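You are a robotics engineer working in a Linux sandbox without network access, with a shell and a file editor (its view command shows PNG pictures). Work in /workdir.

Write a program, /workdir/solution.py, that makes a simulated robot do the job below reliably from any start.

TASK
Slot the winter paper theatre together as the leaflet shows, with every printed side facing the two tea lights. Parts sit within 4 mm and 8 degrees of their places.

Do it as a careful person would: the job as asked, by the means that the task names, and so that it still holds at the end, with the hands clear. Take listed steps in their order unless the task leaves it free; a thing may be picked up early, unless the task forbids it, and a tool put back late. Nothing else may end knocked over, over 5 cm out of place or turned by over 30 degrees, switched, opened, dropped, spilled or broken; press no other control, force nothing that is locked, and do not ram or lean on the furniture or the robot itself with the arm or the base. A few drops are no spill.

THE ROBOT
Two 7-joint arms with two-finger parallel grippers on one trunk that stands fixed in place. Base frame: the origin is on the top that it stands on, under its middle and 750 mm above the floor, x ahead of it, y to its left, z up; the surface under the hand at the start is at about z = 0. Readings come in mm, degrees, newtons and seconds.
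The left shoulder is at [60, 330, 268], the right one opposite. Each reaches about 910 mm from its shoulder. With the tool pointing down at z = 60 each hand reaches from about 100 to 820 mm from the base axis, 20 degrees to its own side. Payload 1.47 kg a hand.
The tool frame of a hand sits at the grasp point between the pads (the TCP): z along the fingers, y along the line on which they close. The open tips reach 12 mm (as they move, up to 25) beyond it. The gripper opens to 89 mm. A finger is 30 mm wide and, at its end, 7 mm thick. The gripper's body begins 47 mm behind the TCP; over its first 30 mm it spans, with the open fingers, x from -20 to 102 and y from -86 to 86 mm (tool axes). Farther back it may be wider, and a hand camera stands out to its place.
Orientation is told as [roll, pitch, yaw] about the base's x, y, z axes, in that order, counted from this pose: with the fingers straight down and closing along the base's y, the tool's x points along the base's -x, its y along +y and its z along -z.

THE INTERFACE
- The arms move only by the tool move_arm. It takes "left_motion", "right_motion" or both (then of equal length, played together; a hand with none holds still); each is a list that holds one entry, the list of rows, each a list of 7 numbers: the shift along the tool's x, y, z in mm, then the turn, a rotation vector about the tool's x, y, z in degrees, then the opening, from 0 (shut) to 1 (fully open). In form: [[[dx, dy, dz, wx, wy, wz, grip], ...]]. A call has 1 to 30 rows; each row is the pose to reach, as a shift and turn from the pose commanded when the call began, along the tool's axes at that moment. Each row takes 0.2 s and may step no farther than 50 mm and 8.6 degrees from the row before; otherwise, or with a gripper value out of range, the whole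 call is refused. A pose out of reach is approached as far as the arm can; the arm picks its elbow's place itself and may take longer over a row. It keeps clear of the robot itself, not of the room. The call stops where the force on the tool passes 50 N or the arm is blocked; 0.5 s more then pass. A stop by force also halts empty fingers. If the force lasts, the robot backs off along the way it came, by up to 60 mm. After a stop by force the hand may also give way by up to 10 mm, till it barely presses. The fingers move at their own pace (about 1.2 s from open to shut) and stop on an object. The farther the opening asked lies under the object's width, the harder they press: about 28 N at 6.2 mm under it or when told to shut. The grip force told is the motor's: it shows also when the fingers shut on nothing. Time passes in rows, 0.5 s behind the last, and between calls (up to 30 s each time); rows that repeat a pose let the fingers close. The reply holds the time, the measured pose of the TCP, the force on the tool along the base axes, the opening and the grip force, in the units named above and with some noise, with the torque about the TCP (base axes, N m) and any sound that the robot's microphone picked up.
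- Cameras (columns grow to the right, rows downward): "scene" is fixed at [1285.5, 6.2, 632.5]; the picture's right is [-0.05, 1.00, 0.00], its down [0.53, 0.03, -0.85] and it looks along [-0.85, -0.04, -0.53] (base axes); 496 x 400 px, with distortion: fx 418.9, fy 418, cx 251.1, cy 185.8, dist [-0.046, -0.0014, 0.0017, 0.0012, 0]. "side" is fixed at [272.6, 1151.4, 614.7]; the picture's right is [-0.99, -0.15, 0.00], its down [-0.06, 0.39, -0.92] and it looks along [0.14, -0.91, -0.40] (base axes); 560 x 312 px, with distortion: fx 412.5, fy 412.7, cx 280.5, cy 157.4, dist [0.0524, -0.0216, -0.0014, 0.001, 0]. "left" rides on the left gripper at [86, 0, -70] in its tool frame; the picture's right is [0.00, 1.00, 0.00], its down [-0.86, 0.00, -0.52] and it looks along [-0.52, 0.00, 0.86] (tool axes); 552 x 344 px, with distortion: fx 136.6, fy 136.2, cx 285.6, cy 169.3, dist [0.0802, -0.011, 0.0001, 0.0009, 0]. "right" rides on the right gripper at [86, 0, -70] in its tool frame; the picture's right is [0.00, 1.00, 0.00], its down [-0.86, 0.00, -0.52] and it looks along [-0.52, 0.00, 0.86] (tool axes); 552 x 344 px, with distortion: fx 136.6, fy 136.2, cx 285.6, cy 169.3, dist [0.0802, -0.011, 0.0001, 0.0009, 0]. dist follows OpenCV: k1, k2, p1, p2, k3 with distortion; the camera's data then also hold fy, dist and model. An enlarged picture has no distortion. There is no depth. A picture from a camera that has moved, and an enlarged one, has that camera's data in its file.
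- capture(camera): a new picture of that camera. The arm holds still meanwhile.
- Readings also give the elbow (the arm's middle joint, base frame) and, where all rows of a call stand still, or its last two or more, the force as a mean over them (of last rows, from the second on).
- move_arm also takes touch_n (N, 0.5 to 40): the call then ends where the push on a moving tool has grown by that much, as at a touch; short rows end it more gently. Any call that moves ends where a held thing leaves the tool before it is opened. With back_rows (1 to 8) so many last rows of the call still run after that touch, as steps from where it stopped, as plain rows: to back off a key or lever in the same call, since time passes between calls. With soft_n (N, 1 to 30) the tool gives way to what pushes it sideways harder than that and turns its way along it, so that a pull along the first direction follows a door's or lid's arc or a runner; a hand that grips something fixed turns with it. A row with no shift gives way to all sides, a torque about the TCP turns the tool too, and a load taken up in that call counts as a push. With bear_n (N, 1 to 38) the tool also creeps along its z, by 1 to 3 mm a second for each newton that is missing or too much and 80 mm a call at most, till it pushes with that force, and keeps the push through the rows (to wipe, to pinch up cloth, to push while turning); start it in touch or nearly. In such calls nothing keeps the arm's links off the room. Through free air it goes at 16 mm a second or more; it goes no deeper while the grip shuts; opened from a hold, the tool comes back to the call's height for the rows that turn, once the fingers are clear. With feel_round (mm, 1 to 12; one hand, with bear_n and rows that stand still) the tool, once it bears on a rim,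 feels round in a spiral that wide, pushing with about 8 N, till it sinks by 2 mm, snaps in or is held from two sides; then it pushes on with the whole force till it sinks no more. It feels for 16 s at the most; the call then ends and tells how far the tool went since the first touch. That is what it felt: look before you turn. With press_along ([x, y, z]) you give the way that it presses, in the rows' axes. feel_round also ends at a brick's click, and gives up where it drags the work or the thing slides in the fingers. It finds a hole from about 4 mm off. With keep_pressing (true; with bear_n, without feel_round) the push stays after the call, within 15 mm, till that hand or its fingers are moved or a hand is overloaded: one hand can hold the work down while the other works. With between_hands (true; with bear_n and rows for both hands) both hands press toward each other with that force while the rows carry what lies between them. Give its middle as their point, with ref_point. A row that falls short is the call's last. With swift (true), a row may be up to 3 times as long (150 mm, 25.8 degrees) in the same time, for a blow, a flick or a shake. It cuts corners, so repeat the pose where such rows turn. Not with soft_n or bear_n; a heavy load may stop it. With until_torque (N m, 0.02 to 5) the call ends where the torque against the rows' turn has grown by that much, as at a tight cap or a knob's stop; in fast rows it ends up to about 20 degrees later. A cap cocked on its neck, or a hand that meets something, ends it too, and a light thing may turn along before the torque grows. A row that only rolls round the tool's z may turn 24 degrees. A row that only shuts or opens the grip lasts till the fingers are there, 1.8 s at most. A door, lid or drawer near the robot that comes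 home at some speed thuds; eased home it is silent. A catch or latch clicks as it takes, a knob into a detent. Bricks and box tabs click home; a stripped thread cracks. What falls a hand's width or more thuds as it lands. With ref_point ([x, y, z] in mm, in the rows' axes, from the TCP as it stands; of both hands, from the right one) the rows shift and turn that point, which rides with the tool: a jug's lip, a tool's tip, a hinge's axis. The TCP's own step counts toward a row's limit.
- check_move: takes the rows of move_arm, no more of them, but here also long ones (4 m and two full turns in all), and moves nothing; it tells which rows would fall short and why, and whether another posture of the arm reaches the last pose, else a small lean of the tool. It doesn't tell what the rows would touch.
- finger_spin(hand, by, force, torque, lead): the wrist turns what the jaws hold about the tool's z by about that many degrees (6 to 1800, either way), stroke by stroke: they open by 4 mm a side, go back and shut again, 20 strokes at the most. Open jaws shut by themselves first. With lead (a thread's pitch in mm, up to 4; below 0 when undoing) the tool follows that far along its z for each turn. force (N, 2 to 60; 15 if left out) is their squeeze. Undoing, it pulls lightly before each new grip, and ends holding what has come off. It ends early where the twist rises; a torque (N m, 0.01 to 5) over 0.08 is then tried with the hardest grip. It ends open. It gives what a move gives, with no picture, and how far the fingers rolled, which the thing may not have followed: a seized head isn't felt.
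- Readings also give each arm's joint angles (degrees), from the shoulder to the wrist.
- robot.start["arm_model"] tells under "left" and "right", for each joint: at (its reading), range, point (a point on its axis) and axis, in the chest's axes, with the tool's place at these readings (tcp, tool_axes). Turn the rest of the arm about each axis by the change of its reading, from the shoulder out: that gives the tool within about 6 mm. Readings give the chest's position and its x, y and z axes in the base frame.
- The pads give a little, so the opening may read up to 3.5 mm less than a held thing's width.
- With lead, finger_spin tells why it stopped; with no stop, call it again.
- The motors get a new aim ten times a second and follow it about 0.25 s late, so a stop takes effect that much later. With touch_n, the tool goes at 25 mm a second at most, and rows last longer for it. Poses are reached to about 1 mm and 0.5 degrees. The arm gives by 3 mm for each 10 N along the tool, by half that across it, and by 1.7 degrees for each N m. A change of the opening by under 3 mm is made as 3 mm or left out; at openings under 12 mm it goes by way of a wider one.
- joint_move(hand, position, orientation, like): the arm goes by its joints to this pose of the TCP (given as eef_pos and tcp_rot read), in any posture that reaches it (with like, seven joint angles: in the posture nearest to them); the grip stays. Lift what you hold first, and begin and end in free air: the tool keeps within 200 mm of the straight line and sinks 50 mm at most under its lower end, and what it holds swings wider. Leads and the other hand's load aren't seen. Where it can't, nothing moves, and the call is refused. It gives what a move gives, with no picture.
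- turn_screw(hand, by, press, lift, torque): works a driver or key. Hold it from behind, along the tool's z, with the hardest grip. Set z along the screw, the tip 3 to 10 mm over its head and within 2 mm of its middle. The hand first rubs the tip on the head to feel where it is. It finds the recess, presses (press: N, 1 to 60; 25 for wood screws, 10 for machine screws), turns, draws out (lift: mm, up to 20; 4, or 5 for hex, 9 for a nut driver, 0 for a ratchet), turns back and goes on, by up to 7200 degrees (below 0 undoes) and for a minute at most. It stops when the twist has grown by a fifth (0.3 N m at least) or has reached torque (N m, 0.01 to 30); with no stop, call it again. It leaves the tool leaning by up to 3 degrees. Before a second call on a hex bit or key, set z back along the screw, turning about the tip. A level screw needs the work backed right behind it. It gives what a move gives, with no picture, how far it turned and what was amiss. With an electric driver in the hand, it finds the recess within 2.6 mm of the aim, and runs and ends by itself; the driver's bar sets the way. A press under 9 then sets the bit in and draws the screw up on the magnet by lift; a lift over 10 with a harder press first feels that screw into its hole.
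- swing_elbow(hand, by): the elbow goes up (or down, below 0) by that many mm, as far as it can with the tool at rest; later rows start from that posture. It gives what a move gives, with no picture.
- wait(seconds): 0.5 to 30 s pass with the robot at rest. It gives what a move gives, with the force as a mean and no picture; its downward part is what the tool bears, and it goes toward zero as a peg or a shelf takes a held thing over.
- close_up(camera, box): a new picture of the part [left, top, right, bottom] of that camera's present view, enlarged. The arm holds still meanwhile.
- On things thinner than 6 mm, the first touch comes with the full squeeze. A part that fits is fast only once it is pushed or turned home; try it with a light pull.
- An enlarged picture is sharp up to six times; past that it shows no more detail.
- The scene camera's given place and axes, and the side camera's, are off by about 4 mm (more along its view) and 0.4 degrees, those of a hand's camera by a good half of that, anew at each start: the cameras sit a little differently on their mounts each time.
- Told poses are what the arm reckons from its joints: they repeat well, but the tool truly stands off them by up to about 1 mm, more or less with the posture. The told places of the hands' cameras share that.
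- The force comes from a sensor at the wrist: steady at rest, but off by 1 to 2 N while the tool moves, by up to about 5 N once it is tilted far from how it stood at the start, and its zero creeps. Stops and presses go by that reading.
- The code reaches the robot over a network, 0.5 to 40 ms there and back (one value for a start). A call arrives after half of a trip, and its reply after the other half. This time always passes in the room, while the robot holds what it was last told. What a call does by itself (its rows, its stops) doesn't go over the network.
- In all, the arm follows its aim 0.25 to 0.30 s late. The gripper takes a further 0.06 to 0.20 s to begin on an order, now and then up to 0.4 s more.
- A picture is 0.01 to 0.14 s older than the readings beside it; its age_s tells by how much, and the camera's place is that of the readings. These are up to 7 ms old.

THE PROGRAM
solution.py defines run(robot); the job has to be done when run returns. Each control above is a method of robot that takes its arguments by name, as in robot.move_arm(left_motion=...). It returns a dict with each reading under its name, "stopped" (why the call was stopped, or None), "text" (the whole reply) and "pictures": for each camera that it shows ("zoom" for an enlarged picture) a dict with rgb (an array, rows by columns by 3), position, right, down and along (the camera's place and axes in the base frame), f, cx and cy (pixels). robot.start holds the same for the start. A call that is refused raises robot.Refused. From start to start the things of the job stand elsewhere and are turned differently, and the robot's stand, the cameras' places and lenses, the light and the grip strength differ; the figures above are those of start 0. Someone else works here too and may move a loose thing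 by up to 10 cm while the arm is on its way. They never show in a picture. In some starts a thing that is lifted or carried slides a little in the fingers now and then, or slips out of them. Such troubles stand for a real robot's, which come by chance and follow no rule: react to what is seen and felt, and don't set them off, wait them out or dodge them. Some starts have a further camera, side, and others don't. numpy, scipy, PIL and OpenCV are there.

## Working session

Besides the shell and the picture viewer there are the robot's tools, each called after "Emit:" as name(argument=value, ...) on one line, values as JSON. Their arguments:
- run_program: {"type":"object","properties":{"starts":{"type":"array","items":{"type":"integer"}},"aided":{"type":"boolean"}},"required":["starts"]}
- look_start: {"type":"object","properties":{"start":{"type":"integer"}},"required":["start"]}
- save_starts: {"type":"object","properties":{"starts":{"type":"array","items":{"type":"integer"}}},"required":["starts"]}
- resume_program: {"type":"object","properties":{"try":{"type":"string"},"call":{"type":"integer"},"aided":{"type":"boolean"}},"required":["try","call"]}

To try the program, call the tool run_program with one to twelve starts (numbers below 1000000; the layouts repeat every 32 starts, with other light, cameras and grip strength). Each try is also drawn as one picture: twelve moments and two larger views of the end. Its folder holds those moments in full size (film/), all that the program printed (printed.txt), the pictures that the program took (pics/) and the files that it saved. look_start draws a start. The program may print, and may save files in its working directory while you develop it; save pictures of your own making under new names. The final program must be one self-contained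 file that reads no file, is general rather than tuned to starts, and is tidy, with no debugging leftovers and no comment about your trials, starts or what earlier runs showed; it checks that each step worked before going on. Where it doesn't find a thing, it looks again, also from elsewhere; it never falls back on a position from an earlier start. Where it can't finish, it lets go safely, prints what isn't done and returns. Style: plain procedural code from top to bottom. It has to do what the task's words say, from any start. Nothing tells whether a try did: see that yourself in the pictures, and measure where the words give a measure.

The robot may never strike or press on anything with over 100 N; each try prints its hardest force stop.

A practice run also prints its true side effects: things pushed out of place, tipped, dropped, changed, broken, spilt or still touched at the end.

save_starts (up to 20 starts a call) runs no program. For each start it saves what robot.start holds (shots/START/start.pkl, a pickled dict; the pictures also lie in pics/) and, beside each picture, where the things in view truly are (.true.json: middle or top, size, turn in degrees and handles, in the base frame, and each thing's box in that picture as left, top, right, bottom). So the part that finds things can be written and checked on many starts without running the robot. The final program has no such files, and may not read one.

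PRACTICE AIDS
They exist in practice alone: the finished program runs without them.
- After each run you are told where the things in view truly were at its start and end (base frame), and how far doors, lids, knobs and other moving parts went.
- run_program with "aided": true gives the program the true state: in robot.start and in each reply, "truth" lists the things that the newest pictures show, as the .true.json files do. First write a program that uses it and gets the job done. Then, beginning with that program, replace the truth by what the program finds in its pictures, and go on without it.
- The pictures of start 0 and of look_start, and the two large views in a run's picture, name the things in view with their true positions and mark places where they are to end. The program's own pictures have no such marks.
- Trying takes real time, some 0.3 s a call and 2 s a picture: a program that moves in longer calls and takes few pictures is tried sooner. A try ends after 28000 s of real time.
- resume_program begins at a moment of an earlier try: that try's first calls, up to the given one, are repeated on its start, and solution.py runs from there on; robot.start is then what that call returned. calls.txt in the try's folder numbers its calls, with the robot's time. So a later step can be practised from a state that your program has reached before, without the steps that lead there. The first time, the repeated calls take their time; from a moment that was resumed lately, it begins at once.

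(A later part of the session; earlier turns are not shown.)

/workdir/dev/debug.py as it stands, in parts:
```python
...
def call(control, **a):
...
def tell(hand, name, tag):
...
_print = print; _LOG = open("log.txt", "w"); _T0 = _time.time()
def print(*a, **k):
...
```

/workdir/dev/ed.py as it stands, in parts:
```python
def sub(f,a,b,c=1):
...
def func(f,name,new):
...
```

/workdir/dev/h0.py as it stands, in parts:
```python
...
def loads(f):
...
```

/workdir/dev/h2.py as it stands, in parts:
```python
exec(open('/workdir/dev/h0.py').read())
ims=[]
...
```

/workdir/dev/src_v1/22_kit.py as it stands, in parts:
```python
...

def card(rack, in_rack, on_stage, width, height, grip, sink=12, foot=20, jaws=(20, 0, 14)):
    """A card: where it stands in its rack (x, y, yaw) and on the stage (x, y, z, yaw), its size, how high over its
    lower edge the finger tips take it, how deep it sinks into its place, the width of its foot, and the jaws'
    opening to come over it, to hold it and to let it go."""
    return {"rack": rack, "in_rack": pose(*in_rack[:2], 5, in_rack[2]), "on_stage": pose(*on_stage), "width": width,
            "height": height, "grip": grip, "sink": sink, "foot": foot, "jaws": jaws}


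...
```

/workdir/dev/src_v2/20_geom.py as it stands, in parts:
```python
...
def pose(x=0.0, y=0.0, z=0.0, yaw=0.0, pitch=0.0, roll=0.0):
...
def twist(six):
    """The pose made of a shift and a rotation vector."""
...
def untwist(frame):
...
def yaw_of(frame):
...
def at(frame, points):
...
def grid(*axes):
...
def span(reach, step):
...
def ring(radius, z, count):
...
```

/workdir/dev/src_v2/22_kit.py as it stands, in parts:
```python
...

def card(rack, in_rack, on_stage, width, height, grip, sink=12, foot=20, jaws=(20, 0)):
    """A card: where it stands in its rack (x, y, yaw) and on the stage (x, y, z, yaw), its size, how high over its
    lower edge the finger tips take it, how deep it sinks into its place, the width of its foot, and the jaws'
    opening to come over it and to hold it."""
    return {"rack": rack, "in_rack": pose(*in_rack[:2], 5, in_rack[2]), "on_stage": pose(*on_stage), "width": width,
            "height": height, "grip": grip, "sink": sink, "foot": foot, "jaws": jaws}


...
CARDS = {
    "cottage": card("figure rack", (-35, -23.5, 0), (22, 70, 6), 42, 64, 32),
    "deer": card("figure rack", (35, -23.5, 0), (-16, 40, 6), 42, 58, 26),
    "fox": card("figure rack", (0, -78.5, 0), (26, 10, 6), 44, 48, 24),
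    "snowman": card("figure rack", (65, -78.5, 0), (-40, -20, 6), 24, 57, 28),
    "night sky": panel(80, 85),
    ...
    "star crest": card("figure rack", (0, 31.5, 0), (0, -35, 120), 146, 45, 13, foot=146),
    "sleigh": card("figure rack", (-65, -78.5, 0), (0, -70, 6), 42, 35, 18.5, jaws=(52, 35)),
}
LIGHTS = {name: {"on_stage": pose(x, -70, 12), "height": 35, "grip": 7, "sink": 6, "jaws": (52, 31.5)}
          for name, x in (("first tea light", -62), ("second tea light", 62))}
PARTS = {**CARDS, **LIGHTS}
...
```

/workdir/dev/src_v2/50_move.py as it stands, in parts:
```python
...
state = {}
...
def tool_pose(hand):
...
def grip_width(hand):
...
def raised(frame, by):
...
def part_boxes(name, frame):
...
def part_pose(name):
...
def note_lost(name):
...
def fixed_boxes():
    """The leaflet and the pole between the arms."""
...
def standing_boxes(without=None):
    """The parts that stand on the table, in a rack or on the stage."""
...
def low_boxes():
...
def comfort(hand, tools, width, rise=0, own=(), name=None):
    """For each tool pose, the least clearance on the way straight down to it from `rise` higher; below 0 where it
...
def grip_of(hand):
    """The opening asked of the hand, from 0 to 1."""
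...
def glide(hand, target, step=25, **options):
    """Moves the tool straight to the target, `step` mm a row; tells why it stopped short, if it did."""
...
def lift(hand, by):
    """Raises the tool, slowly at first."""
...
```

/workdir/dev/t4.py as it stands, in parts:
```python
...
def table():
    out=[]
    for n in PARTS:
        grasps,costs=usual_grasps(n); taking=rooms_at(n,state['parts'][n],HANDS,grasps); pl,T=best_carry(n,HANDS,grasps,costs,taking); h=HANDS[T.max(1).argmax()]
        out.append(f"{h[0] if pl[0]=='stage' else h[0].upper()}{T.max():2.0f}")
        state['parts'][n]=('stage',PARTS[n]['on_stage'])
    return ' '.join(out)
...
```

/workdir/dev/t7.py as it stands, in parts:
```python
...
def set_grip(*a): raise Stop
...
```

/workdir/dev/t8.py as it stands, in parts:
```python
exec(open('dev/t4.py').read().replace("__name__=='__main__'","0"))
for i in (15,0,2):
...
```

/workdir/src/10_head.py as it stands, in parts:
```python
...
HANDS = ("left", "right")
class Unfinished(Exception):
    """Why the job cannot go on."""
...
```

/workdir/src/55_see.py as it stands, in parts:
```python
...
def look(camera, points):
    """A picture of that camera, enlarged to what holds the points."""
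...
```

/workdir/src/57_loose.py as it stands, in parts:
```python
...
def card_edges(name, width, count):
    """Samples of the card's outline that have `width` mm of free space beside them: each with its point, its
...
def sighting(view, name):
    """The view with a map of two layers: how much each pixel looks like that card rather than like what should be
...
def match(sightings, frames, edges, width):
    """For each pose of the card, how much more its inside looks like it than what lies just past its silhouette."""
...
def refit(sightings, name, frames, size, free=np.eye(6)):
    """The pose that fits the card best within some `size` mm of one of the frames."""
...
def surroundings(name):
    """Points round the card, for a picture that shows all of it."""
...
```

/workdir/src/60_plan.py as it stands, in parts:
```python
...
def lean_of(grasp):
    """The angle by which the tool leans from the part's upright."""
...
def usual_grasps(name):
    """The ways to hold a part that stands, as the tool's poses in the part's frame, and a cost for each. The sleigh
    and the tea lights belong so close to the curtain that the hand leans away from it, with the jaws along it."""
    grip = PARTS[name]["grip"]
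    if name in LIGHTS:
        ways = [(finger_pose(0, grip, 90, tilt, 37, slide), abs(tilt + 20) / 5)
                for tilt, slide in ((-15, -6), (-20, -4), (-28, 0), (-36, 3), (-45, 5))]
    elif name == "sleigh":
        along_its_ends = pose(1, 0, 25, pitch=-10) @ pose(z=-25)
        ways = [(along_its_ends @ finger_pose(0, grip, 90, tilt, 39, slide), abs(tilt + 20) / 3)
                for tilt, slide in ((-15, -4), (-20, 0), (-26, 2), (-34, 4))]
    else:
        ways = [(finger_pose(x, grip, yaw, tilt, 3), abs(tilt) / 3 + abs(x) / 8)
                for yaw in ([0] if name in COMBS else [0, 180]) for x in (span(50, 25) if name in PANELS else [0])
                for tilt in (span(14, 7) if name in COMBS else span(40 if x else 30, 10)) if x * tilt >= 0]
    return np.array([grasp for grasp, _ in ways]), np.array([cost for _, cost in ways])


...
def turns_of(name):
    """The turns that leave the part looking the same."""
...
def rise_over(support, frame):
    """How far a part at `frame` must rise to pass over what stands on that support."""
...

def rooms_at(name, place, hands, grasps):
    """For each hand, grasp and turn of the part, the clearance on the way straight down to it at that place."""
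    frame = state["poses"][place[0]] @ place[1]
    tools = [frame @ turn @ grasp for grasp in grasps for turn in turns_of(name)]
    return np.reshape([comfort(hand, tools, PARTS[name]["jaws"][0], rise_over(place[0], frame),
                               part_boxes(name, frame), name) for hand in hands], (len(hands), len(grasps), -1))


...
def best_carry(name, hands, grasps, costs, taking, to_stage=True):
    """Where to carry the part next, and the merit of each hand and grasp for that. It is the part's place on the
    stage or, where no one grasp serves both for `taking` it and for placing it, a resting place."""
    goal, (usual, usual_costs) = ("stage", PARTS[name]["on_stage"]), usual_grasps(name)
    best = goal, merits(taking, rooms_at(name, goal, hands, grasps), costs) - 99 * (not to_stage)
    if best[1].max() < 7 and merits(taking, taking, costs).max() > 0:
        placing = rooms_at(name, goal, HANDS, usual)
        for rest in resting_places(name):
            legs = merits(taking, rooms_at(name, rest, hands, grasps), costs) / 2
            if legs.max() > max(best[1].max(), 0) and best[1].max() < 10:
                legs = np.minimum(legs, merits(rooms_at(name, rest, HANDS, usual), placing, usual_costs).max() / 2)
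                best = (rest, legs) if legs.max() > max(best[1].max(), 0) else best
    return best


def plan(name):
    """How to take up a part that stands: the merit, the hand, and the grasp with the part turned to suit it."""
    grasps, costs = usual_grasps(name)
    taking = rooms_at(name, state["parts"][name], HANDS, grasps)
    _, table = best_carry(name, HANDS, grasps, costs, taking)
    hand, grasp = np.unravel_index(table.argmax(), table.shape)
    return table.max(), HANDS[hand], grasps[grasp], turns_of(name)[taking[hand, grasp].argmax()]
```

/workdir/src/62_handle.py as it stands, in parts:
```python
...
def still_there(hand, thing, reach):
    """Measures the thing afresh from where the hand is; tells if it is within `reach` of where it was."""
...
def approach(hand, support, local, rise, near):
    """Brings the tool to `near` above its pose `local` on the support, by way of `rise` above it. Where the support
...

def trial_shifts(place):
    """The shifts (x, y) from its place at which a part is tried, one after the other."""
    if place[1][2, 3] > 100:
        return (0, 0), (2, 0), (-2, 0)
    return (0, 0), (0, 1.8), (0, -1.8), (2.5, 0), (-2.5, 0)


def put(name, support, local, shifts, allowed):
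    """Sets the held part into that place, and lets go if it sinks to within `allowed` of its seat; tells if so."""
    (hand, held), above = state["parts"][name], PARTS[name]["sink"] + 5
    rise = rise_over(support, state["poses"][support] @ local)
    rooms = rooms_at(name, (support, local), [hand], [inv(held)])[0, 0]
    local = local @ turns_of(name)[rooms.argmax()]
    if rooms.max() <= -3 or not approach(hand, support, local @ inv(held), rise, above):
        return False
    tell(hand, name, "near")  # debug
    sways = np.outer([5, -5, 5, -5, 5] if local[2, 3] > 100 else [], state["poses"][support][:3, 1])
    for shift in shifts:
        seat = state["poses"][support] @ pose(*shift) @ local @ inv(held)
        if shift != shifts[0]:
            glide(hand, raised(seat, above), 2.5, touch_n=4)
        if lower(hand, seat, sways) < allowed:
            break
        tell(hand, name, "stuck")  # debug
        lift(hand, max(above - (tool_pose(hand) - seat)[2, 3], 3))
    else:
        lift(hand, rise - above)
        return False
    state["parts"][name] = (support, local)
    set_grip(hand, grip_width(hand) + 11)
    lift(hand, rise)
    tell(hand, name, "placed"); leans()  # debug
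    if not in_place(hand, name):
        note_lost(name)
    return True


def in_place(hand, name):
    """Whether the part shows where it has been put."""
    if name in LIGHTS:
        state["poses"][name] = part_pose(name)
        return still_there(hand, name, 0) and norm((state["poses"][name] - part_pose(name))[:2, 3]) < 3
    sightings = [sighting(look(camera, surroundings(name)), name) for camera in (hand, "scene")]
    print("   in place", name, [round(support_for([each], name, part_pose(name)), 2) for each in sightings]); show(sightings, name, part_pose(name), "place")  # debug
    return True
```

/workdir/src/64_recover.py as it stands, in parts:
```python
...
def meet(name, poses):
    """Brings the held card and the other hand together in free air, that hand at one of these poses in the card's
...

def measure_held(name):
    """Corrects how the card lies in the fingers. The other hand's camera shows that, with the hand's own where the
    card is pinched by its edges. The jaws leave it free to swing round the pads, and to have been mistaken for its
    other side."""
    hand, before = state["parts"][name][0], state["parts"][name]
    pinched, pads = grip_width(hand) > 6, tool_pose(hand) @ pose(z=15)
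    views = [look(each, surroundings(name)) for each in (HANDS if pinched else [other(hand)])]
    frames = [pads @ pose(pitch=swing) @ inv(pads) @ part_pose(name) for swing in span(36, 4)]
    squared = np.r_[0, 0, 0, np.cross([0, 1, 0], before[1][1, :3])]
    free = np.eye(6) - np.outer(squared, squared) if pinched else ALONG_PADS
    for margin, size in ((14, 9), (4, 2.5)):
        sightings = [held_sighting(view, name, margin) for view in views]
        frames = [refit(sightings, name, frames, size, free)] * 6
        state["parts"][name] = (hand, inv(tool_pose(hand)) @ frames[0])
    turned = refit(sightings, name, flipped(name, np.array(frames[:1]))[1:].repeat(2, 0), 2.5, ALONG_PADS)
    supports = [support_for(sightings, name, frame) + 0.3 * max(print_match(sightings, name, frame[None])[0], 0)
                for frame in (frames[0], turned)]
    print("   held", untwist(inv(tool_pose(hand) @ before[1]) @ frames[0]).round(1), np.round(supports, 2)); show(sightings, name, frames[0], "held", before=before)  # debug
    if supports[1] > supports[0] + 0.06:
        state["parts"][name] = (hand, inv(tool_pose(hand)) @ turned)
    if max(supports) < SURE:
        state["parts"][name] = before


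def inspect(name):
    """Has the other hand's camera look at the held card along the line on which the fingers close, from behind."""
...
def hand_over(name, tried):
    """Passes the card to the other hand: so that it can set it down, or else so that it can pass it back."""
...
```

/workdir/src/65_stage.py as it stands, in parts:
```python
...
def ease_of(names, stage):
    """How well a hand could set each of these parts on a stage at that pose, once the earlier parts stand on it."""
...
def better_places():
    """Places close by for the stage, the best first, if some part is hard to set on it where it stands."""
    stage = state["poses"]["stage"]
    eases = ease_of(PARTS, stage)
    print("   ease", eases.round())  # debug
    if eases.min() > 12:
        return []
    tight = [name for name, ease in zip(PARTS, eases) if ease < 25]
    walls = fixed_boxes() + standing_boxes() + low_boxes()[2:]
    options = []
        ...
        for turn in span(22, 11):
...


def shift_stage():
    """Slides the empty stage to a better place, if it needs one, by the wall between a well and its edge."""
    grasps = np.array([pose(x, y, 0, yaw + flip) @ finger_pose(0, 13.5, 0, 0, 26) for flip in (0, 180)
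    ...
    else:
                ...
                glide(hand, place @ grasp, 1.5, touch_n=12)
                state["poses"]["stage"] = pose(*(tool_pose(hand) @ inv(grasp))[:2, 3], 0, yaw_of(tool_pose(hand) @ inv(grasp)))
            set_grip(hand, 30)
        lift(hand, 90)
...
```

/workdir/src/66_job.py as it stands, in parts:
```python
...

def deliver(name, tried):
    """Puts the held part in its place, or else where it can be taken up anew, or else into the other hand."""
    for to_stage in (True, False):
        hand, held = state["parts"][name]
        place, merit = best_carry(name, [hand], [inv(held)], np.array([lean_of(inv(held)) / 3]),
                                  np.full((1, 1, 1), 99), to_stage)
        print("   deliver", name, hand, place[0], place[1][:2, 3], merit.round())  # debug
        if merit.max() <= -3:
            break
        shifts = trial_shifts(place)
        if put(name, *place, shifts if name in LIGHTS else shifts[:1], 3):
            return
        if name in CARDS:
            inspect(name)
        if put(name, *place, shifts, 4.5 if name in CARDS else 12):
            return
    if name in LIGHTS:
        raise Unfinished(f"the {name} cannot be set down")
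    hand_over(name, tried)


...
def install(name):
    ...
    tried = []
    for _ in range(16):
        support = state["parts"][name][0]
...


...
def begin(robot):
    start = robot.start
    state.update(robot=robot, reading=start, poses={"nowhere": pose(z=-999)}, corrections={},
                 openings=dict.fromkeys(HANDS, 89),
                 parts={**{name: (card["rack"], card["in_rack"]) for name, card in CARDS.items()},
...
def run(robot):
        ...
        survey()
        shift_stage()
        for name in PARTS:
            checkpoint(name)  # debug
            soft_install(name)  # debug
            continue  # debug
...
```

```bash
cd /workdir; ls runs/028_start10 | grep -E "^v01[34]"; sed -n '136,146p' runs/028_start10/calls.txt; grep -c refused runs/028_start10/log.txt; grep -m2 refused runs/028_start10/log.txt
cat > dev/y2.py <<'E'
def circle(hand, radius, force, n=14):
    down = -tool_pose(hand)[2, :3]; R = tool_pose(hand)[:3, :3]
    pts = np.r_[ring(radius, 0, n)[:1] / 2, ring(radius, 0, n), ring(radius, 0, n)[:1], ring(radius, 0, n)[:1] / 2, np.zeros((8, 3))] @ R
    return call("move_arm", **{hand + "_motion": [[[*p.tolist(), 0, 0, 0, grip_of(hand)] for p in pts]]}, bear_n=force, press_along=down.tolist())
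def still(hand, n, **o):
    return call("move_arm", **{hand + "_motion": [[[0, 0, 0, 0, 0, 0, grip_of(hand)]] * n]}, press_along=(-tool_pose(hand)[2, :3]).tolist(), **o)
def run(robot):
    restore(robot)
    name = "deer"; hand, held = state["parts"][name]
    for method in ("plain", "circle", "feel", "soft"):
        out = []
        for d in ((0, 0), (1.5, 0), (-2, 0), (0, 1.5), (0, -2.5), (2, -2), (-2, 2)):
            S = state["poses"]["stage"]; seat = S @ pose(*d) @ PARTS[name]["on_stage"] @ inv(held)
            glide(hand, raised(seat, 17), 2.5, touch_n=4)
            short = lambda: round((tool_pose(hand) - seat)[2, 3], 1)
            glide(hand, raised(seat, -1.5), 1, touch_n=3.5); a = [short()]
            if short() > 2:
                if method == "plain": still(hand, 14, bear_n=4); a += [short()]
                if method == "plain" and short() > 2: still(hand, 14, bear_n=8); a += [short()]
                if method == "circle":
                    for r in (1.5, 3):
                        if short() > 3: circle(hand, r, 4); a += [short()]
                if method == "feel": r = still(hand, 10, bear_n=5, feel_round=3); a += [short(), str(r["stopped"])[:0]]
                if method == "soft": still(hand, 20, bear_n=5, soft_n=1.5); a += [short()]
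            off = untwist(inv(seat) @ tool_pose(hand))[[0, 1, 3, 4, 5]].round(1)
            lift(hand, 25 - short()); still_there(hand, "stage", 6)
            _print(method, d, *a, "tool", off, "stage", untwist(inv(S) @ state["poses"]["stage"])[[0, 1, 5]].round(1))
        tell(hand, name, "end")
E
python dev/mkres.py 028_start10 v0143 dev/y2.py
```

```text
v0131_m_figure_rack.pkl
v0137_deer_scene_lifted.pkl
v0140_m_stage.pkl
v0142_m_stage.pkl
v0144_deer_scene_near.pkl
v0147_deer_scene_stuck.pkl
136 253.8 s move_arm
137 253.8 s close_up
138 258.8 s joint_move
139 260.1 s wait
140 260.1 s close_up
141 263.9 s move_arm
142 263.9 s close_up
143 265.8 s move_arm
144 265.8 s close_up
145 268.1 s move_arm
146 271.8 s move_arm
8
 688    refused it found no way there; nothing moved
 690    refused it found no way there; nothing movedTraceback (most recent call last):
  File "/workdir/dev/mkres.py", line 5, in <module>
    d=pickle.load(open(glob.glob(f'runs/{run}/{src}*')[0],'rb')); S.update(d.get('state',d) if 'view' in d else d)
                       ~~~~~~~~~~~~~~~~~~~~~~~~~~~~~~~^^^
IndexError: list index out of range
```

```bash
cd /workdir; python dev/mkres.py 028_start10 v0144 dev/y2.py
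```

```text
116622
```

Emit:
resume_program(try="028_start10", call=144, aided=true)

```text
start 10: the program ran to its end; ended at 632 s after 182 calls; force stops 0; side effects: theatre deer is still touched; picture: runs/029_start10/film.png
truly, at the start (base frame, mm): theatre stage middle [490.0, 167.0, 9.0], turned -93.0 degrees; curtain panel middle [557.0, -190.0, 61.0], turned 85.0 degrees; icicle panel middle [639.0, -197.0, 61.0], turned 85.0 degrees; forest panel middle [520.0, -186.0, 61.0], turned 85.0 degrees; hill panel middle [600.0, -193.0, 61.0], turned 85.0 degrees; night sky panel middle [480.0, -183.0, 61.0], turned 85.0 degrees; card cottage middle [511.0, 406.0, 37.0], turned 89.0 degrees; card deer middle [513.0, 474.0, 34.0], turned 89.0 degrees; card fox middle [567.0, 444.0, 29.0], turned 89.0 degrees; card snowman middle [568.0, 505.0, 34.0], turned 89.0 degrees; card sleigh middle [566.0, 376.0, 23.0], turned 89.0 degrees; notched comb middle [570.0, -73.0, 20.0], turned 175.0 degrees; battery tea light middle [636.0, 525.0, 23.0], turned 134.0 degrees; notched comb middle [573.0, -36.0, 20.0], turned 175.0 degrees; battery tea light middle [620.0, 425.0, 23.0], turned 83.0 degrees; star crest middle [457.0, 443.0, 28.0], turned 89.0 degrees
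truly, at the end (base frame, mm): theatre stage middle [530.0, 157.0, 9.0], turned -94.0 degrees; curtain panel middle [557.0, -190.0, 61.0], turned 85.0 degrees; icicle panel middle [639.0, -197.0, 61.0], turned 85.0 degrees; forest panel middle [520.0, -186.0, 61.0], turned 85.0 degrees; hill panel middle [600.0, -193.0, 61.0], turned 85.0 degrees; night sky panel middle [480.0, -183.0, 61.0], turned 85.0 degrees; card cottage middle [598.0, 130.0, 38.0], turned -94.0 degrees; card deer middle [574.0, 172.0, 60.0], turned -94.0 degrees; card fox middle [568.0, 444.0, 29.0], turned 89.0 degrees; card snowman middle [569.0, 505.0, 34.0], turned 89.0 degrees; card sleigh middle [567.0, 376.0, 23.0], turned 89.0 degrees; notched comb middle [570.0, -73.0, 20.0], turned 175.0 degrees; battery tea light middle [636.0, 525.0, 23.0], turned 134.0 degrees; notched comb middle [573.0, -36.0, 20.0], turned 175.0 degrees; battery tea light middle [620.0, 425.0, 23.0], turned 83.0 degrees; star crest middle [458.0, 443.0, 28.0], turned 89.0 degrees
plain (0, 0) 11.7 11.5 11.2 tool [-0.4  0.4  0.1  0.   0.2] stage [-0.3  0.3 -0.1]
plain (1.5, 0) 11.9 11.8 11.7 tool [ 0.5  0.7  0.2 -0.2 -0.2] stage [0.4 0.4 0. ]
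plain (-2, 0) 10.9 10.8 0.2 tool [-0.9  1.1  0.  -0.   0.2] stage [-0.4  0.7  0. ]
plain (0, 1.5) 12.2 12.1 12.1 tool [-0.1  1.1 -0.1 -0.1 -0.3] stage [0.3 0.  0. ]
plain (0, -2.5) 12.1 12.1 0.1 tool [ 0.3  0.  -0.1  0.2  0.3] stage [ 0.7 -2.1 -0.1]
plain (2, -2) 12.3 12.3 12.2 tool [-0.2  0.8 -0.   0.1 -0.3] stage [-0.1  0.2  0. ]
plain (-2, 2) 12.0 12.0 12.0 tool [-0.7  0.8 -0.4  0.  -0.3] stage [ 0.  -0.1 -0. ]
circle (0, 0) 11.2 -0.1 tool [-0.1  1.  -0.3 -0.1  0.3] stage [ 1.3  0.3 -0.1]
circle (1.5, 0) 12.1 9.4 0.1 tool [-1.   1.1 -0.2 -0.4  0.1] stage [ 3.7 -0.   0.1]
circle (-2, 0) 11.0 -0.1 tool [-0.6  0.9 -0.3 -0.   0.2] stage [-0.5  0.9  0. ]
circle (0, 1.5) 11.9 11.9 -0.2 tool [-0.   0.8  0.2 -0.2 -0.4] stage [ 1.2  2.5 -0. ]
circle (0, -2.5) 11.5 -0.2 tool [-1.   1.3 -0.1 -0.2  0.2] stage [ 1.6 -1.8  0. ]
circle (2, -2) 11.7 -0.1 tool [-0.4  1.1 -0.4  0.  -0.2] stage [ 2.8 -1.5 -0.2]
circle (-2, 2) 12.0 11.8 0.1 tool [-0.2 -0.  -0.4 -0.   0.2] stage [-0.7  2.3  0.1]
feel (0, 0) 10.7 -0.1  tool [3.4 1.7 0.5 0.  1.1] stage [-3.   2.7 -0.3]
feel (1.5, 0) 12.2 0.1  tool [-1.9  1.8  0.4  0.4  0.1] stage [ 3.4  1.7 -0.8]
feel (-2, 0) 11.2 0.1  tool [ 0.3  0.7  0.2 -0.2  0.1] stage [-0.3  1.1 -0. ]
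feel (0, 1.5) 12.0 -0.1  tool [ 1.6 -1.9  0.3 -0.  -0. ] stage [ 0.1 -0.1  0.1]
feel (0, -2.5) 11.9 -0.1  tool [ 2.2  1.8  0.2 -0.   0. ] stage [-0.2 -0.1  0.1]
feel (2, -2) 11.6 0.0  tool [ 3.1 -0.9  0.1 -0.1  0. ] stage [ 0.4 -2.3  0. ]
feel (-2, 2) 12.3 0.3  tool [-0.8 -3.6  0.2  0.1 -0. ] stage [-0.3 -1.1  0.1]
soft (0, 0) 10.8 -0.3 tool [ 0.1  0.1 -0.  -0.1  0.1] stage [ 0.8 -0.3  0. ]
soft (1.5, 0) 11.9 11.9 tool [-0.3  0.8 -0.1 -0.1 -0.5] stage [-0.1 -0.1 -0. ]
soft (-2, 0) 10.4 -0.1 tool [ 0.   0.9 -0.3 -0.1 -0. ] stage [-1.2  0.5  0.2]
soft (0, 1.5) 11.9 11.9 tool [-0.4  0.2 -0.2 -0.1 -0.2] stage [0.1 0.1 0. ]
soft (0, -2.5) -0.1 tool [-0.3  0.2 -0.1  0.1  0. ] stage [ 1.3 -1.3 -0.2]
soft (2, -2) 12.2 12.2 tool [-0.6  0.8 -0.1 -0.2  0.1] stage [ 0.6 -0.2  0. ]
soft (-2, 2) 12.3 12.3 tool [-0.   0.3 -0.1 -0.1  0.2] stage [-0.1  0.1  0. ]
```

```bash
cd /workdir; sed -n '/== deer/,/== fox/p' runs/028_start10/log.txt | sed -E 's/np\.float[0-9]+//g; s/ +/ /g' | cut -c1-120 | sed -n '9,22p'; sed -n '157,170p' runs/028_start10/calls.txt | tr '\n' ';'; echo;  sed -n '/== sleigh/,/== first tea/p' runs/028_start17/log.txt | sed -E 's/np\.float[0-9]+//g; s/ +/ /g' | cut -c1-120 | sed -n '12,22p'; python - <<'E'
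import cv2,numpy as np,glob
fs=[glob.glob(f'runs/028_start15/s*place_{n}.jpg')[0] for n in ('night_sky','hill','forest','icicles')]
ims=[cv2.imread(f) for f in fs]; cv2.imwrite('v/a.png',cv2.resize(np.hstack(ims),None,fx=.6,fy=.6,interpolation=cv2.INTER_AREA))
E
```

```text
 142 measure stage [0.61 0.11 0. 0.05] z 0.03 0.94 217 615
 144 [ near [-1. 1.3 -0.3] yaw 0 tilt 0 ] w 2.7 call 144
 146 bore 11.4
 146 lowered [ -0.4 0.2 -11.4 0.1 0. 0.2] short 11.4 [-2.5, 0.2, 4.7]
 147 [ stuck [-1.1 1.1 -0.4] yaw 0 tilt 0 ] w 2.7 call 147
 152 meet 0 [ 520. -125. 200. 0. 0. 0.] 62
 157 held [-0.8 0. -0.1 0. -0.2 0. ] [0.51 0.41]
 157 deliver deer left figure rack [-35. -23.5] [[14.]]
 162 measure figure rack [ 0.77 -0.91 -0.23 -0.01] z -0.1 0.69 160 160
 164 measure figure rack [ 0.42 0.66 -0.2 -0.09] z -0.3 0.56 101 101
 166 [ near [ 2.7 -0.1 -0.4] yaw 0 tilt 0 ] w 2.7 call 166
 168 bore 0.5
 168 lowered [ 0.6 -0.3 -0.5 0. 0.5 -0. ] short 0.5 [-0.8, -2.5, 4.9]
 172 [ placed [ 1.7 -0.1 0.3] yaw 0 tilt 0 ] w 14.8 call 172
157 288.3 s close_up;158 293.4 s joint_move;159 294.7 s wait;160 297.6 s joint_move;161 299.0 s wait;162 299.0 s close_up;163 302.4 s move_arm;164 302.4 s close_up;165 304.1 s move_arm;166 304.1 s close_up;167 307.2 s move_arm;168 311.0 s move_arm;169 312.8 s move_arm;170 314.4 s move_arm;
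 749 lowered [-4.1 -1.8 -7.5 0. 0. 0.1] short 8.8 [-0.6, 0.6, 3.9]
 750 [ stuck [-3.4 2.4 3.4] yaw -1 tilt 5 ] w 38.7 call 750
 755 meet 0 [520. 125. 200. 0. 0. 0.] 81
 761 held [-3.4 1.3 3.3 -3.7 4.2 -0.1] [0.61 0.54]
 761 deliver sleigh right panel rack [154. 0.] [[9.]]
 769 measure panel rack [ 0.2 -0.23 -0.45 -0.02] z 0.4 0.93 230 230
 771 measure panel rack [-0.05 -0.22 0.16 0. ] z 0.56 0.93 228 228
 773 [ near [-0.6 0.5 -0.1] yaw 0 tilt 1 ] w 38.7 call 773
 774 lowered [ 0.7 -0.3 0.5 -0.1 -0.1 -0.5] short -0.6 [0.1, 0.0, 2.9]
 778 [ placed [-2. 0.6 -0.1] yaw 0 tilt 0 ] w 48.9 call 778
 779 leans nights:-0.1/0 hill:-0.4/0 forest:-0.6/0 icicle:0.0/0 curtai:-0.2/0 firstc:0.2/0 second:0.0/0 starcr:-0.2/0
```

View /workdir/v/a.png

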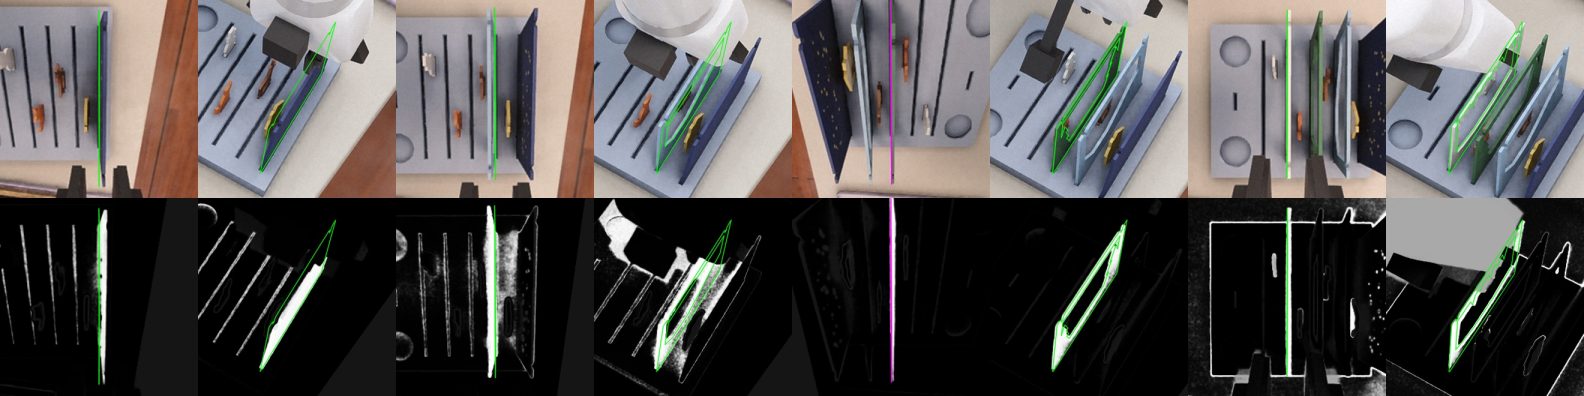

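```bash
cd /workdir; cat > dev/p1.py <<'E'
exec(open('/workdir/dev/h0.py').read())
R={}
for f in sorted(glob.glob('runs/028_*/s*_place_*.pkl')):
    d=loads(f); name=d['name']; F=d['frame']; V=d['views']
    def sup(F): 
        base=pose(z=6-F[2,3])@F if F[2,3]>100 else F
        Fs=[F@pose(0,y,z,roll=r) for y in span(4,2) for z in (0,) for r in span(3,1.5)]
        return np.array([match([v],np.array(Fs),card_edges(name,2.5,150),2.5) for v in V])
    s=sup(F); n=sup(F@pose(0,-13,0)); u=sup(F@pose(0,0,9))
    R.setdefault(name,[]).append(f"{s[0].max():.2f}/{s[1].max():.2f}({n.mean(0).max():.2f},{u.mean(0).max()-s.mean(0).max():.2f})")
for k,v in R.items(): print(k,' '.join(v[:6]).replace('0.','.'))
E
python dev/p1.py
```

```text
cottage .42/.50(-.14,-.08) .36/.38(-.11,.06) .38/.53(-.08,-.04) .39/.45(-.09,-.07)
deer .43/.12(-.07,-.05) .44/.43(-.07,-.11) .38/.32(-.10,-.02) .45/.16(-.16,.06) .46/.62(-.11,-.27)
fox .35/.27(-.10,-.06) .43/.20(-.11,-.02) .42/.17(-.11,.02) .39/.43(-.06,-.11) .33/.35(-.10,-.03) .37/.15(-.11,-.01)
snowman .36/.43(-.11,.01) .34/.34(-.06,.10) .35/.43(.00,.09) .37/.43(-.03,.04)
night sky .33/.46(.15,.09) .32/.19(-.03,.08) .34/.10(-.10,-.00) .30/.47(-.07,.05) .34/.52(.29,-.08)
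hill .49/.34(.04,.04) .18/.29(-.10,-.10) .12/.19(.11,.01) .17/.29(.15,-.08) .19/.64(-.02,-.18)
forest .47/.34(-.15,-.02) .46/.38(-.11,-.02) .30/.28(.19,-.11) .21/.52(.30,-.16)
icicles .17/.32(.11,-.01) .43/.29(-.07,.04) .43/.21(-.10,.03) .19/.64(-.13,-.11)
curtain .16/.30(.11,-.04) .17/.46(.20,.03) .30/.26(.09,-.01) .42/.29(-.11,.00)
first comb .57/.54(-.13,-.20) .56/.78(-.11,-.42) .59/.48(-.12,.03) .52/.38(-.13,-.09)
second comb .58/.56(-.13,-.25) .54/.49(-.10,-.26) .52/.40(-.09,-.01) .56/.39(-.09,-.11)
moon crest .64/.47(-.15,-.25) .68/.37(-.13,-.08) .51/.53(-.16,-.10) .64/.56(-.15,-.31)
star crest .65/.56(-.19,-.23) .47/.61(-.16,-.30) .66/.75(-.23,-.08) .54/.78(-.19,-.48)
sleigh .41/.17(-.16,-.25) .44/.03(-.09,-.03) .44/.29(-.16,-.15) .55/.00(-.11,-.22) .44/-.02(-.09,-.05) .47/.42(-.16,-.13)
```

```bash
cd /workdir; cat > /tmp/e.py <<'E'
import sys; sys.path.insert(0,'/workdir/dev')
from ed import *
F='src/62_handle.py'
func(F,'bear','''
def rub(hand, seat, support, shifts):
    """Bears lightly on the held part while it passes level through these shifts (x, y) from its seat."""
    tool = tool_pose(hand)
    corners = np.r_[[tool[:2, 3]], seat[:2, 3] + shifts @ state["poses"][support][:2, :2].T]
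    steps = np.linspace(0, 4 / 3, 25)[1:] * len(shifts)
    path = [np.interp(steps, range(len(corners)), each) for each in corners.T]
    rows = [[*spot, 0, 0, 0, grip_of(hand)] for spot in at(inv(tool), np.c_[(*path, 0 * steps + tool[2, 3])]).tolist()]
    call("move_arm", **{hand + "_motion": [rows]}, bear_n=4, press_along=(-tool[2, :3]).tolist())
''')
func(F,'lower','''
def lower(hand, seat, support, on_top):
    """Lowers the held part to its seat; how far short of it it stays. Where it catches, the hand rubs it round in
    small loops. A part that goes on top is swayed instead, which tips the panels in the play of their slots till the
    notches meet."""
    def short():
        return (tool_pose(hand) - seat)[2, 3]

    centre, sways = [(0, 0)], [[(0, 5)], [(0, -5)]] * 2
    loops = [np.r_[ring(radius, 0, 8)[[*range(8), 0], :2], centre] for radius in (1.5, 3)]
    if glide(hand, raised(seat, -1.5), 1, touch_n=3.5) and short() > 1.5:
        rub(hand, seat, support, centre)
        print("   bore", round(short(), 1))  # debug
    for shifts in sways + loops + sways if on_top else loops:
        if short() > (5 if on_top else 3):
            rub(hand, seat, support, shifts)
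            print("   swayed", round(short(), 1))  # debug
    if on_top and norm((tool_pose(hand) - seat)[:2, 3]) > 2.5:
        rub(hand, seat, support, centre)
    print("   lowered", untwist(inv(seat) @ tool_pose(hand)).round(1), "short", round(short(), 1), state["reading"][hand + "_wrist_force"])  # debug
    return short()
''')
t=open('/workdir/'+F).read(); a=t.index('def trial_shifts'); b=t.index('def put('); open('/workdir/'+F,'w').write(t[:a]+t[b:])
func(F,'put','''
def put(name, support, local, allowed):
    """Sets the held part into that place, and lets go if it sinks to within `allowed` of its seat; tells if so."""
    hand, held = state["parts"][name]
    rise = rise_over(support, state["poses"][support] @ local)
    local = local @ turns_of(name)[rooms_at(name, (support, local), [hand], [inv(held)]).argmax()]
    if not approach(hand, support, local @ inv(held), rise, PARTS[name]["sink"] + 5):
        return False
    tell(hand, name, "near")  # debug
    seated = lower(hand, state["poses"][support] @ local @ inv(held), support, local[2, 3] > 100) < allowed
    if seated:
        state["parts"][name] = (support, local)
        set_grip(hand, grip_width(hand) + 11)
    tell(hand, name, "placed" if seated else "stuck")  # debug
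    lift(hand, rise)
    if seated and not in_place(hand, name):
        print("   NOT IN PLACE", name)  # debug
        note_lost(name)
    return seated
''')
func(F,'in_place','''
def in_place(hand, name):
    """Whether the part shows where it has been put, leaning as it may, to the hand's camera or the scene's."""
    if name in LIGHTS:
        state["poses"][name] = part_pose(name)
        return still_there(hand, name, 0) and norm((state["poses"][name] - part_pose(name))[:2, 3]) < 3
    frames = np.array([part_pose(name) @ pose(0, y, roll=roll) for y, roll in grid(span(4, 2), span(3, 1.5))])
    return any(match([sighting(look(camera, surroundings(name)), name)], frames, card_edges(name, 2.5, 150), 2.5).max() > 0.1
               for camera in (hand, "scene"))
''')
func('src/66_job.py','deliver','''
def deliver(name, tried):
    """Puts the held part in its place, or else where it can be taken up anew, or else into the other hand. After
    each miss it looks how the card lies in the fingers."""
    for to_stage, allowed in ((True, 3), (True, 4.5), (True, 4.5), (False, 4.5), (False, 4.5)):
        hand, held = state["parts"][name]
        place, merit = best_carry(name, [hand], [inv(held)], np.array([lean_of(inv(held)) / 3]),
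                                  np.full((1, 1, 1), 99), to_stage)
        print("   deliver", name, hand, place[0], place[1][:2, 3], merit.round())  # debug
        if merit.max() <= -3:
            break
        if put(name, *place, 12 if name in LIGHTS and place[0] != "stage" else allowed):
            return
        if name in CARDS:
            inspect(name)
    if name in LIGHTS:
        raise Unfinished(f"the {name} cannot be set down")
    hand_over(name, tried)
''')
sub('src/66_job.py','range(16)','range(30)')
sub('src/66_job.py','''        shift_stage()
        for name in PARTS:
''','''        for name in PARTS:
            make_room()
''')
sub('src/66_job.py','poses={"nowhere": pose(z=-999)}, corrections={},','poses={"nowhere": pose(z=-999)}, corrections={}, judged=np.eye(4),')
sub('src/66_job.py','corrections={}, judged=np.eye(4),\n                 openings','corrections={},\n                 judged=np.eye(4), openings')
# jaws: to take, to hold, to let go
sub('src/22_kit.py','jaws=(20, 0)','jaws=(20, 0, 14)'); sub('src/22_kit.py','jaws=(52, 35)','jaws=(52, 35, 50)'); sub('src/22_kit.py','"jaws": (52, 31.5)','"jaws": (52, 31.5, 47)')
sub('src/22_kit.py','opening to come over it and to hold it.','opening to come over it, to hold it and to let go of it.')
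sub('src/22_kit.py','42, 35, 18.5,','42, 35, 20,')
func('src/60_plan.py','rooms_at','''
def rooms_at(name, place, hands, grasps, taking=False):
    """For each hand, grasp and turn of the part, the clearance on the way straight down to it at that place."""
    frame, opening = state["poses"][place[0]] @ place[1], PARTS[name]["jaws"][0 if taking else 2]
    tools = [frame @ turn @ grasp for grasp in grasps for turn in turns_of(name)]
    return np.reshape([comfort(hand, tools, opening, rise_over(place[0], frame), part_boxes(name, frame), name)
                       for hand in hands], (len(hands), len(grasps), -1))
''')
sub('src/60_plan.py','rooms_at(name, rest, HANDS, usual), placing','rooms_at(name, rest, HANDS, usual, True), placing')
sub('src/60_plan.py','rooms_at(name, state["parts"][name], HANDS, grasps)','rooms_at(name, state["parts"][name], HANDS, grasps, True)')
sub('dev/t4.py','HANDS,grasps); pl','HANDS,grasps,True); pl')
sub('src/60_plan.py','''pose(1, 0, 25, pitch=-10) @ pose(z=-25)''','''pose(2.3, 0, 25, pitch=-13.2) @ pose(z=-25)''')
sub('src/60_plan.py','''39, slide), abs(tilt + 20) / 3)
                for tilt, slide in ((-15, -4), (-20, 0), (-26, 2), (-34, 4))]''','''39, slide), abs(tilt + 20) / 3 + 9 - slide)
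                for tilt, slide in ((-16, 5), (-20, 6), (-20, 9), (-24, 9), (-29, 9), (-35, 9))]''')
# stage
F='src/65_stage.py'
sub(F,'''    stage = state["poses"]["stage"]
    eases = ease_of(PARTS, stage)''','''    stage, waiting = state["poses"]["stage"], [name for name in PARTS if state["parts"][name][0] != "stage"]
    eases = ease_of(waiting, stage)''')
sub(F,'zip(PARTS, eases)','zip(waiting, eases)')
sub(F,'walls = fixed_boxes() + standing_boxes() + low_boxes()[2:]','walls = fixed_boxes() + low_boxes()[2:] + [each for name in waiting for each in part_boxes(name, part_pose(name))]')
sub(F,'Slides the empty stage','Slides the stage')
sub(F,'''                state["poses"]["stage"] = pose(*(tool_pose(hand) @ inv(grasp))[:2, 3], 0, yaw_of(tool_pose(hand) @ inv(grasp)))
''','''                slid = tool_pose(hand) @ inv(grasp)
                state["poses"]["stage"] = state["judged"] = pose(*slid[:2, 3], 0, yaw_of(slid))
''')
open('/workdir/'+F,'a').write('''

def make_room():
    """Judges the stage's place at first, and again whenever it has been found somewhere else."""
    for _ in range(3):
        if norm((state["poses"]["stage"] - state["judged"])[:2, 3]) > 20:
            state["judged"] = state["poses"]["stage"]
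            shift_stage()
''')
# held card
F='src/64_recover.py'
sub(F,'supports[0] + 0.06','supports[0] + 0.025')
sub(F,'''        frames = [refit(sightings, name, frames, size, free)] * 6
''','''        frames = [squared_by(pads, refit(sightings, name, frames, size, free), pinched)] * 6
''')
sub(F,'''def measure_held(name):''','''def squared_by(pads, frame, pinched):
    """The pose of a card that is pinched edge to edge, turned so that the pads close along its faces."""
    normal = pads[:3, :3].T @ frame[:3, 1] * pinched
    return pads @ twist([0, 0, 0, *np.degrees(np.cross(normal, normal * [1, 0, 1]))]) @ inv(pads) @ frame


def measure_held(name):''')
E
python /tmp/e.py; ./build.sh; python dev/h2.py runs/028_start9/s0740_held_sleigh.pkl runs/028_start9/s0810_held_sleigh.pkl runs/028_start9/s1054_held_sleigh.pkl runs/028_start17/s0761_held_sleigh.pkl runs/026_start8/s1206_held_moon_crest.pkl;  python - <<'E'
import cv2,numpy as np,glob
ims=[cv2.imread(f'runs/028_start17/fit0{n}.jpg') for n in (437,442)]+[cv2.imread(f'runs/028_start15/fit0027.jpg')]
ims=[cv2.resize(i,(int(420*i.shape[1]/i.shape[0]),420)) for i in ims]; cv2.imwrite('v/b.png',np.hstack(ims))
E
```

```text
2039 solution.py
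   held [-2.8  1.4  2.8  3.2  2.8  0.6] [0.52 0.46]
runs/028_start9/s0740_held_sleigh.pkl 3.7
   held [-0.2 -3.1  1.3 -7.6 -0.7 -4.4] [0.57 0.51]
runs/028_start9/s0810_held_sleigh.pkl 3.5
   held [-3.2  0.9  2.7  1.7  3.2  0.3] [0.56 0.48]
runs/028_start9/s1054_held_sleigh.pkl 3.5
   held [-3.5  1.2  3.3 -4.1  4.2 -0.9] [0.63 0.55]
runs/028_start17/s0761_held_sleigh.pkl 3.5
   held [-0.1  0.3  0.1 -0.  -0.4 -1.8] [0.41 0.26]
runs/026_start8/s1206_held_moon_crest.pkl 3.7
```

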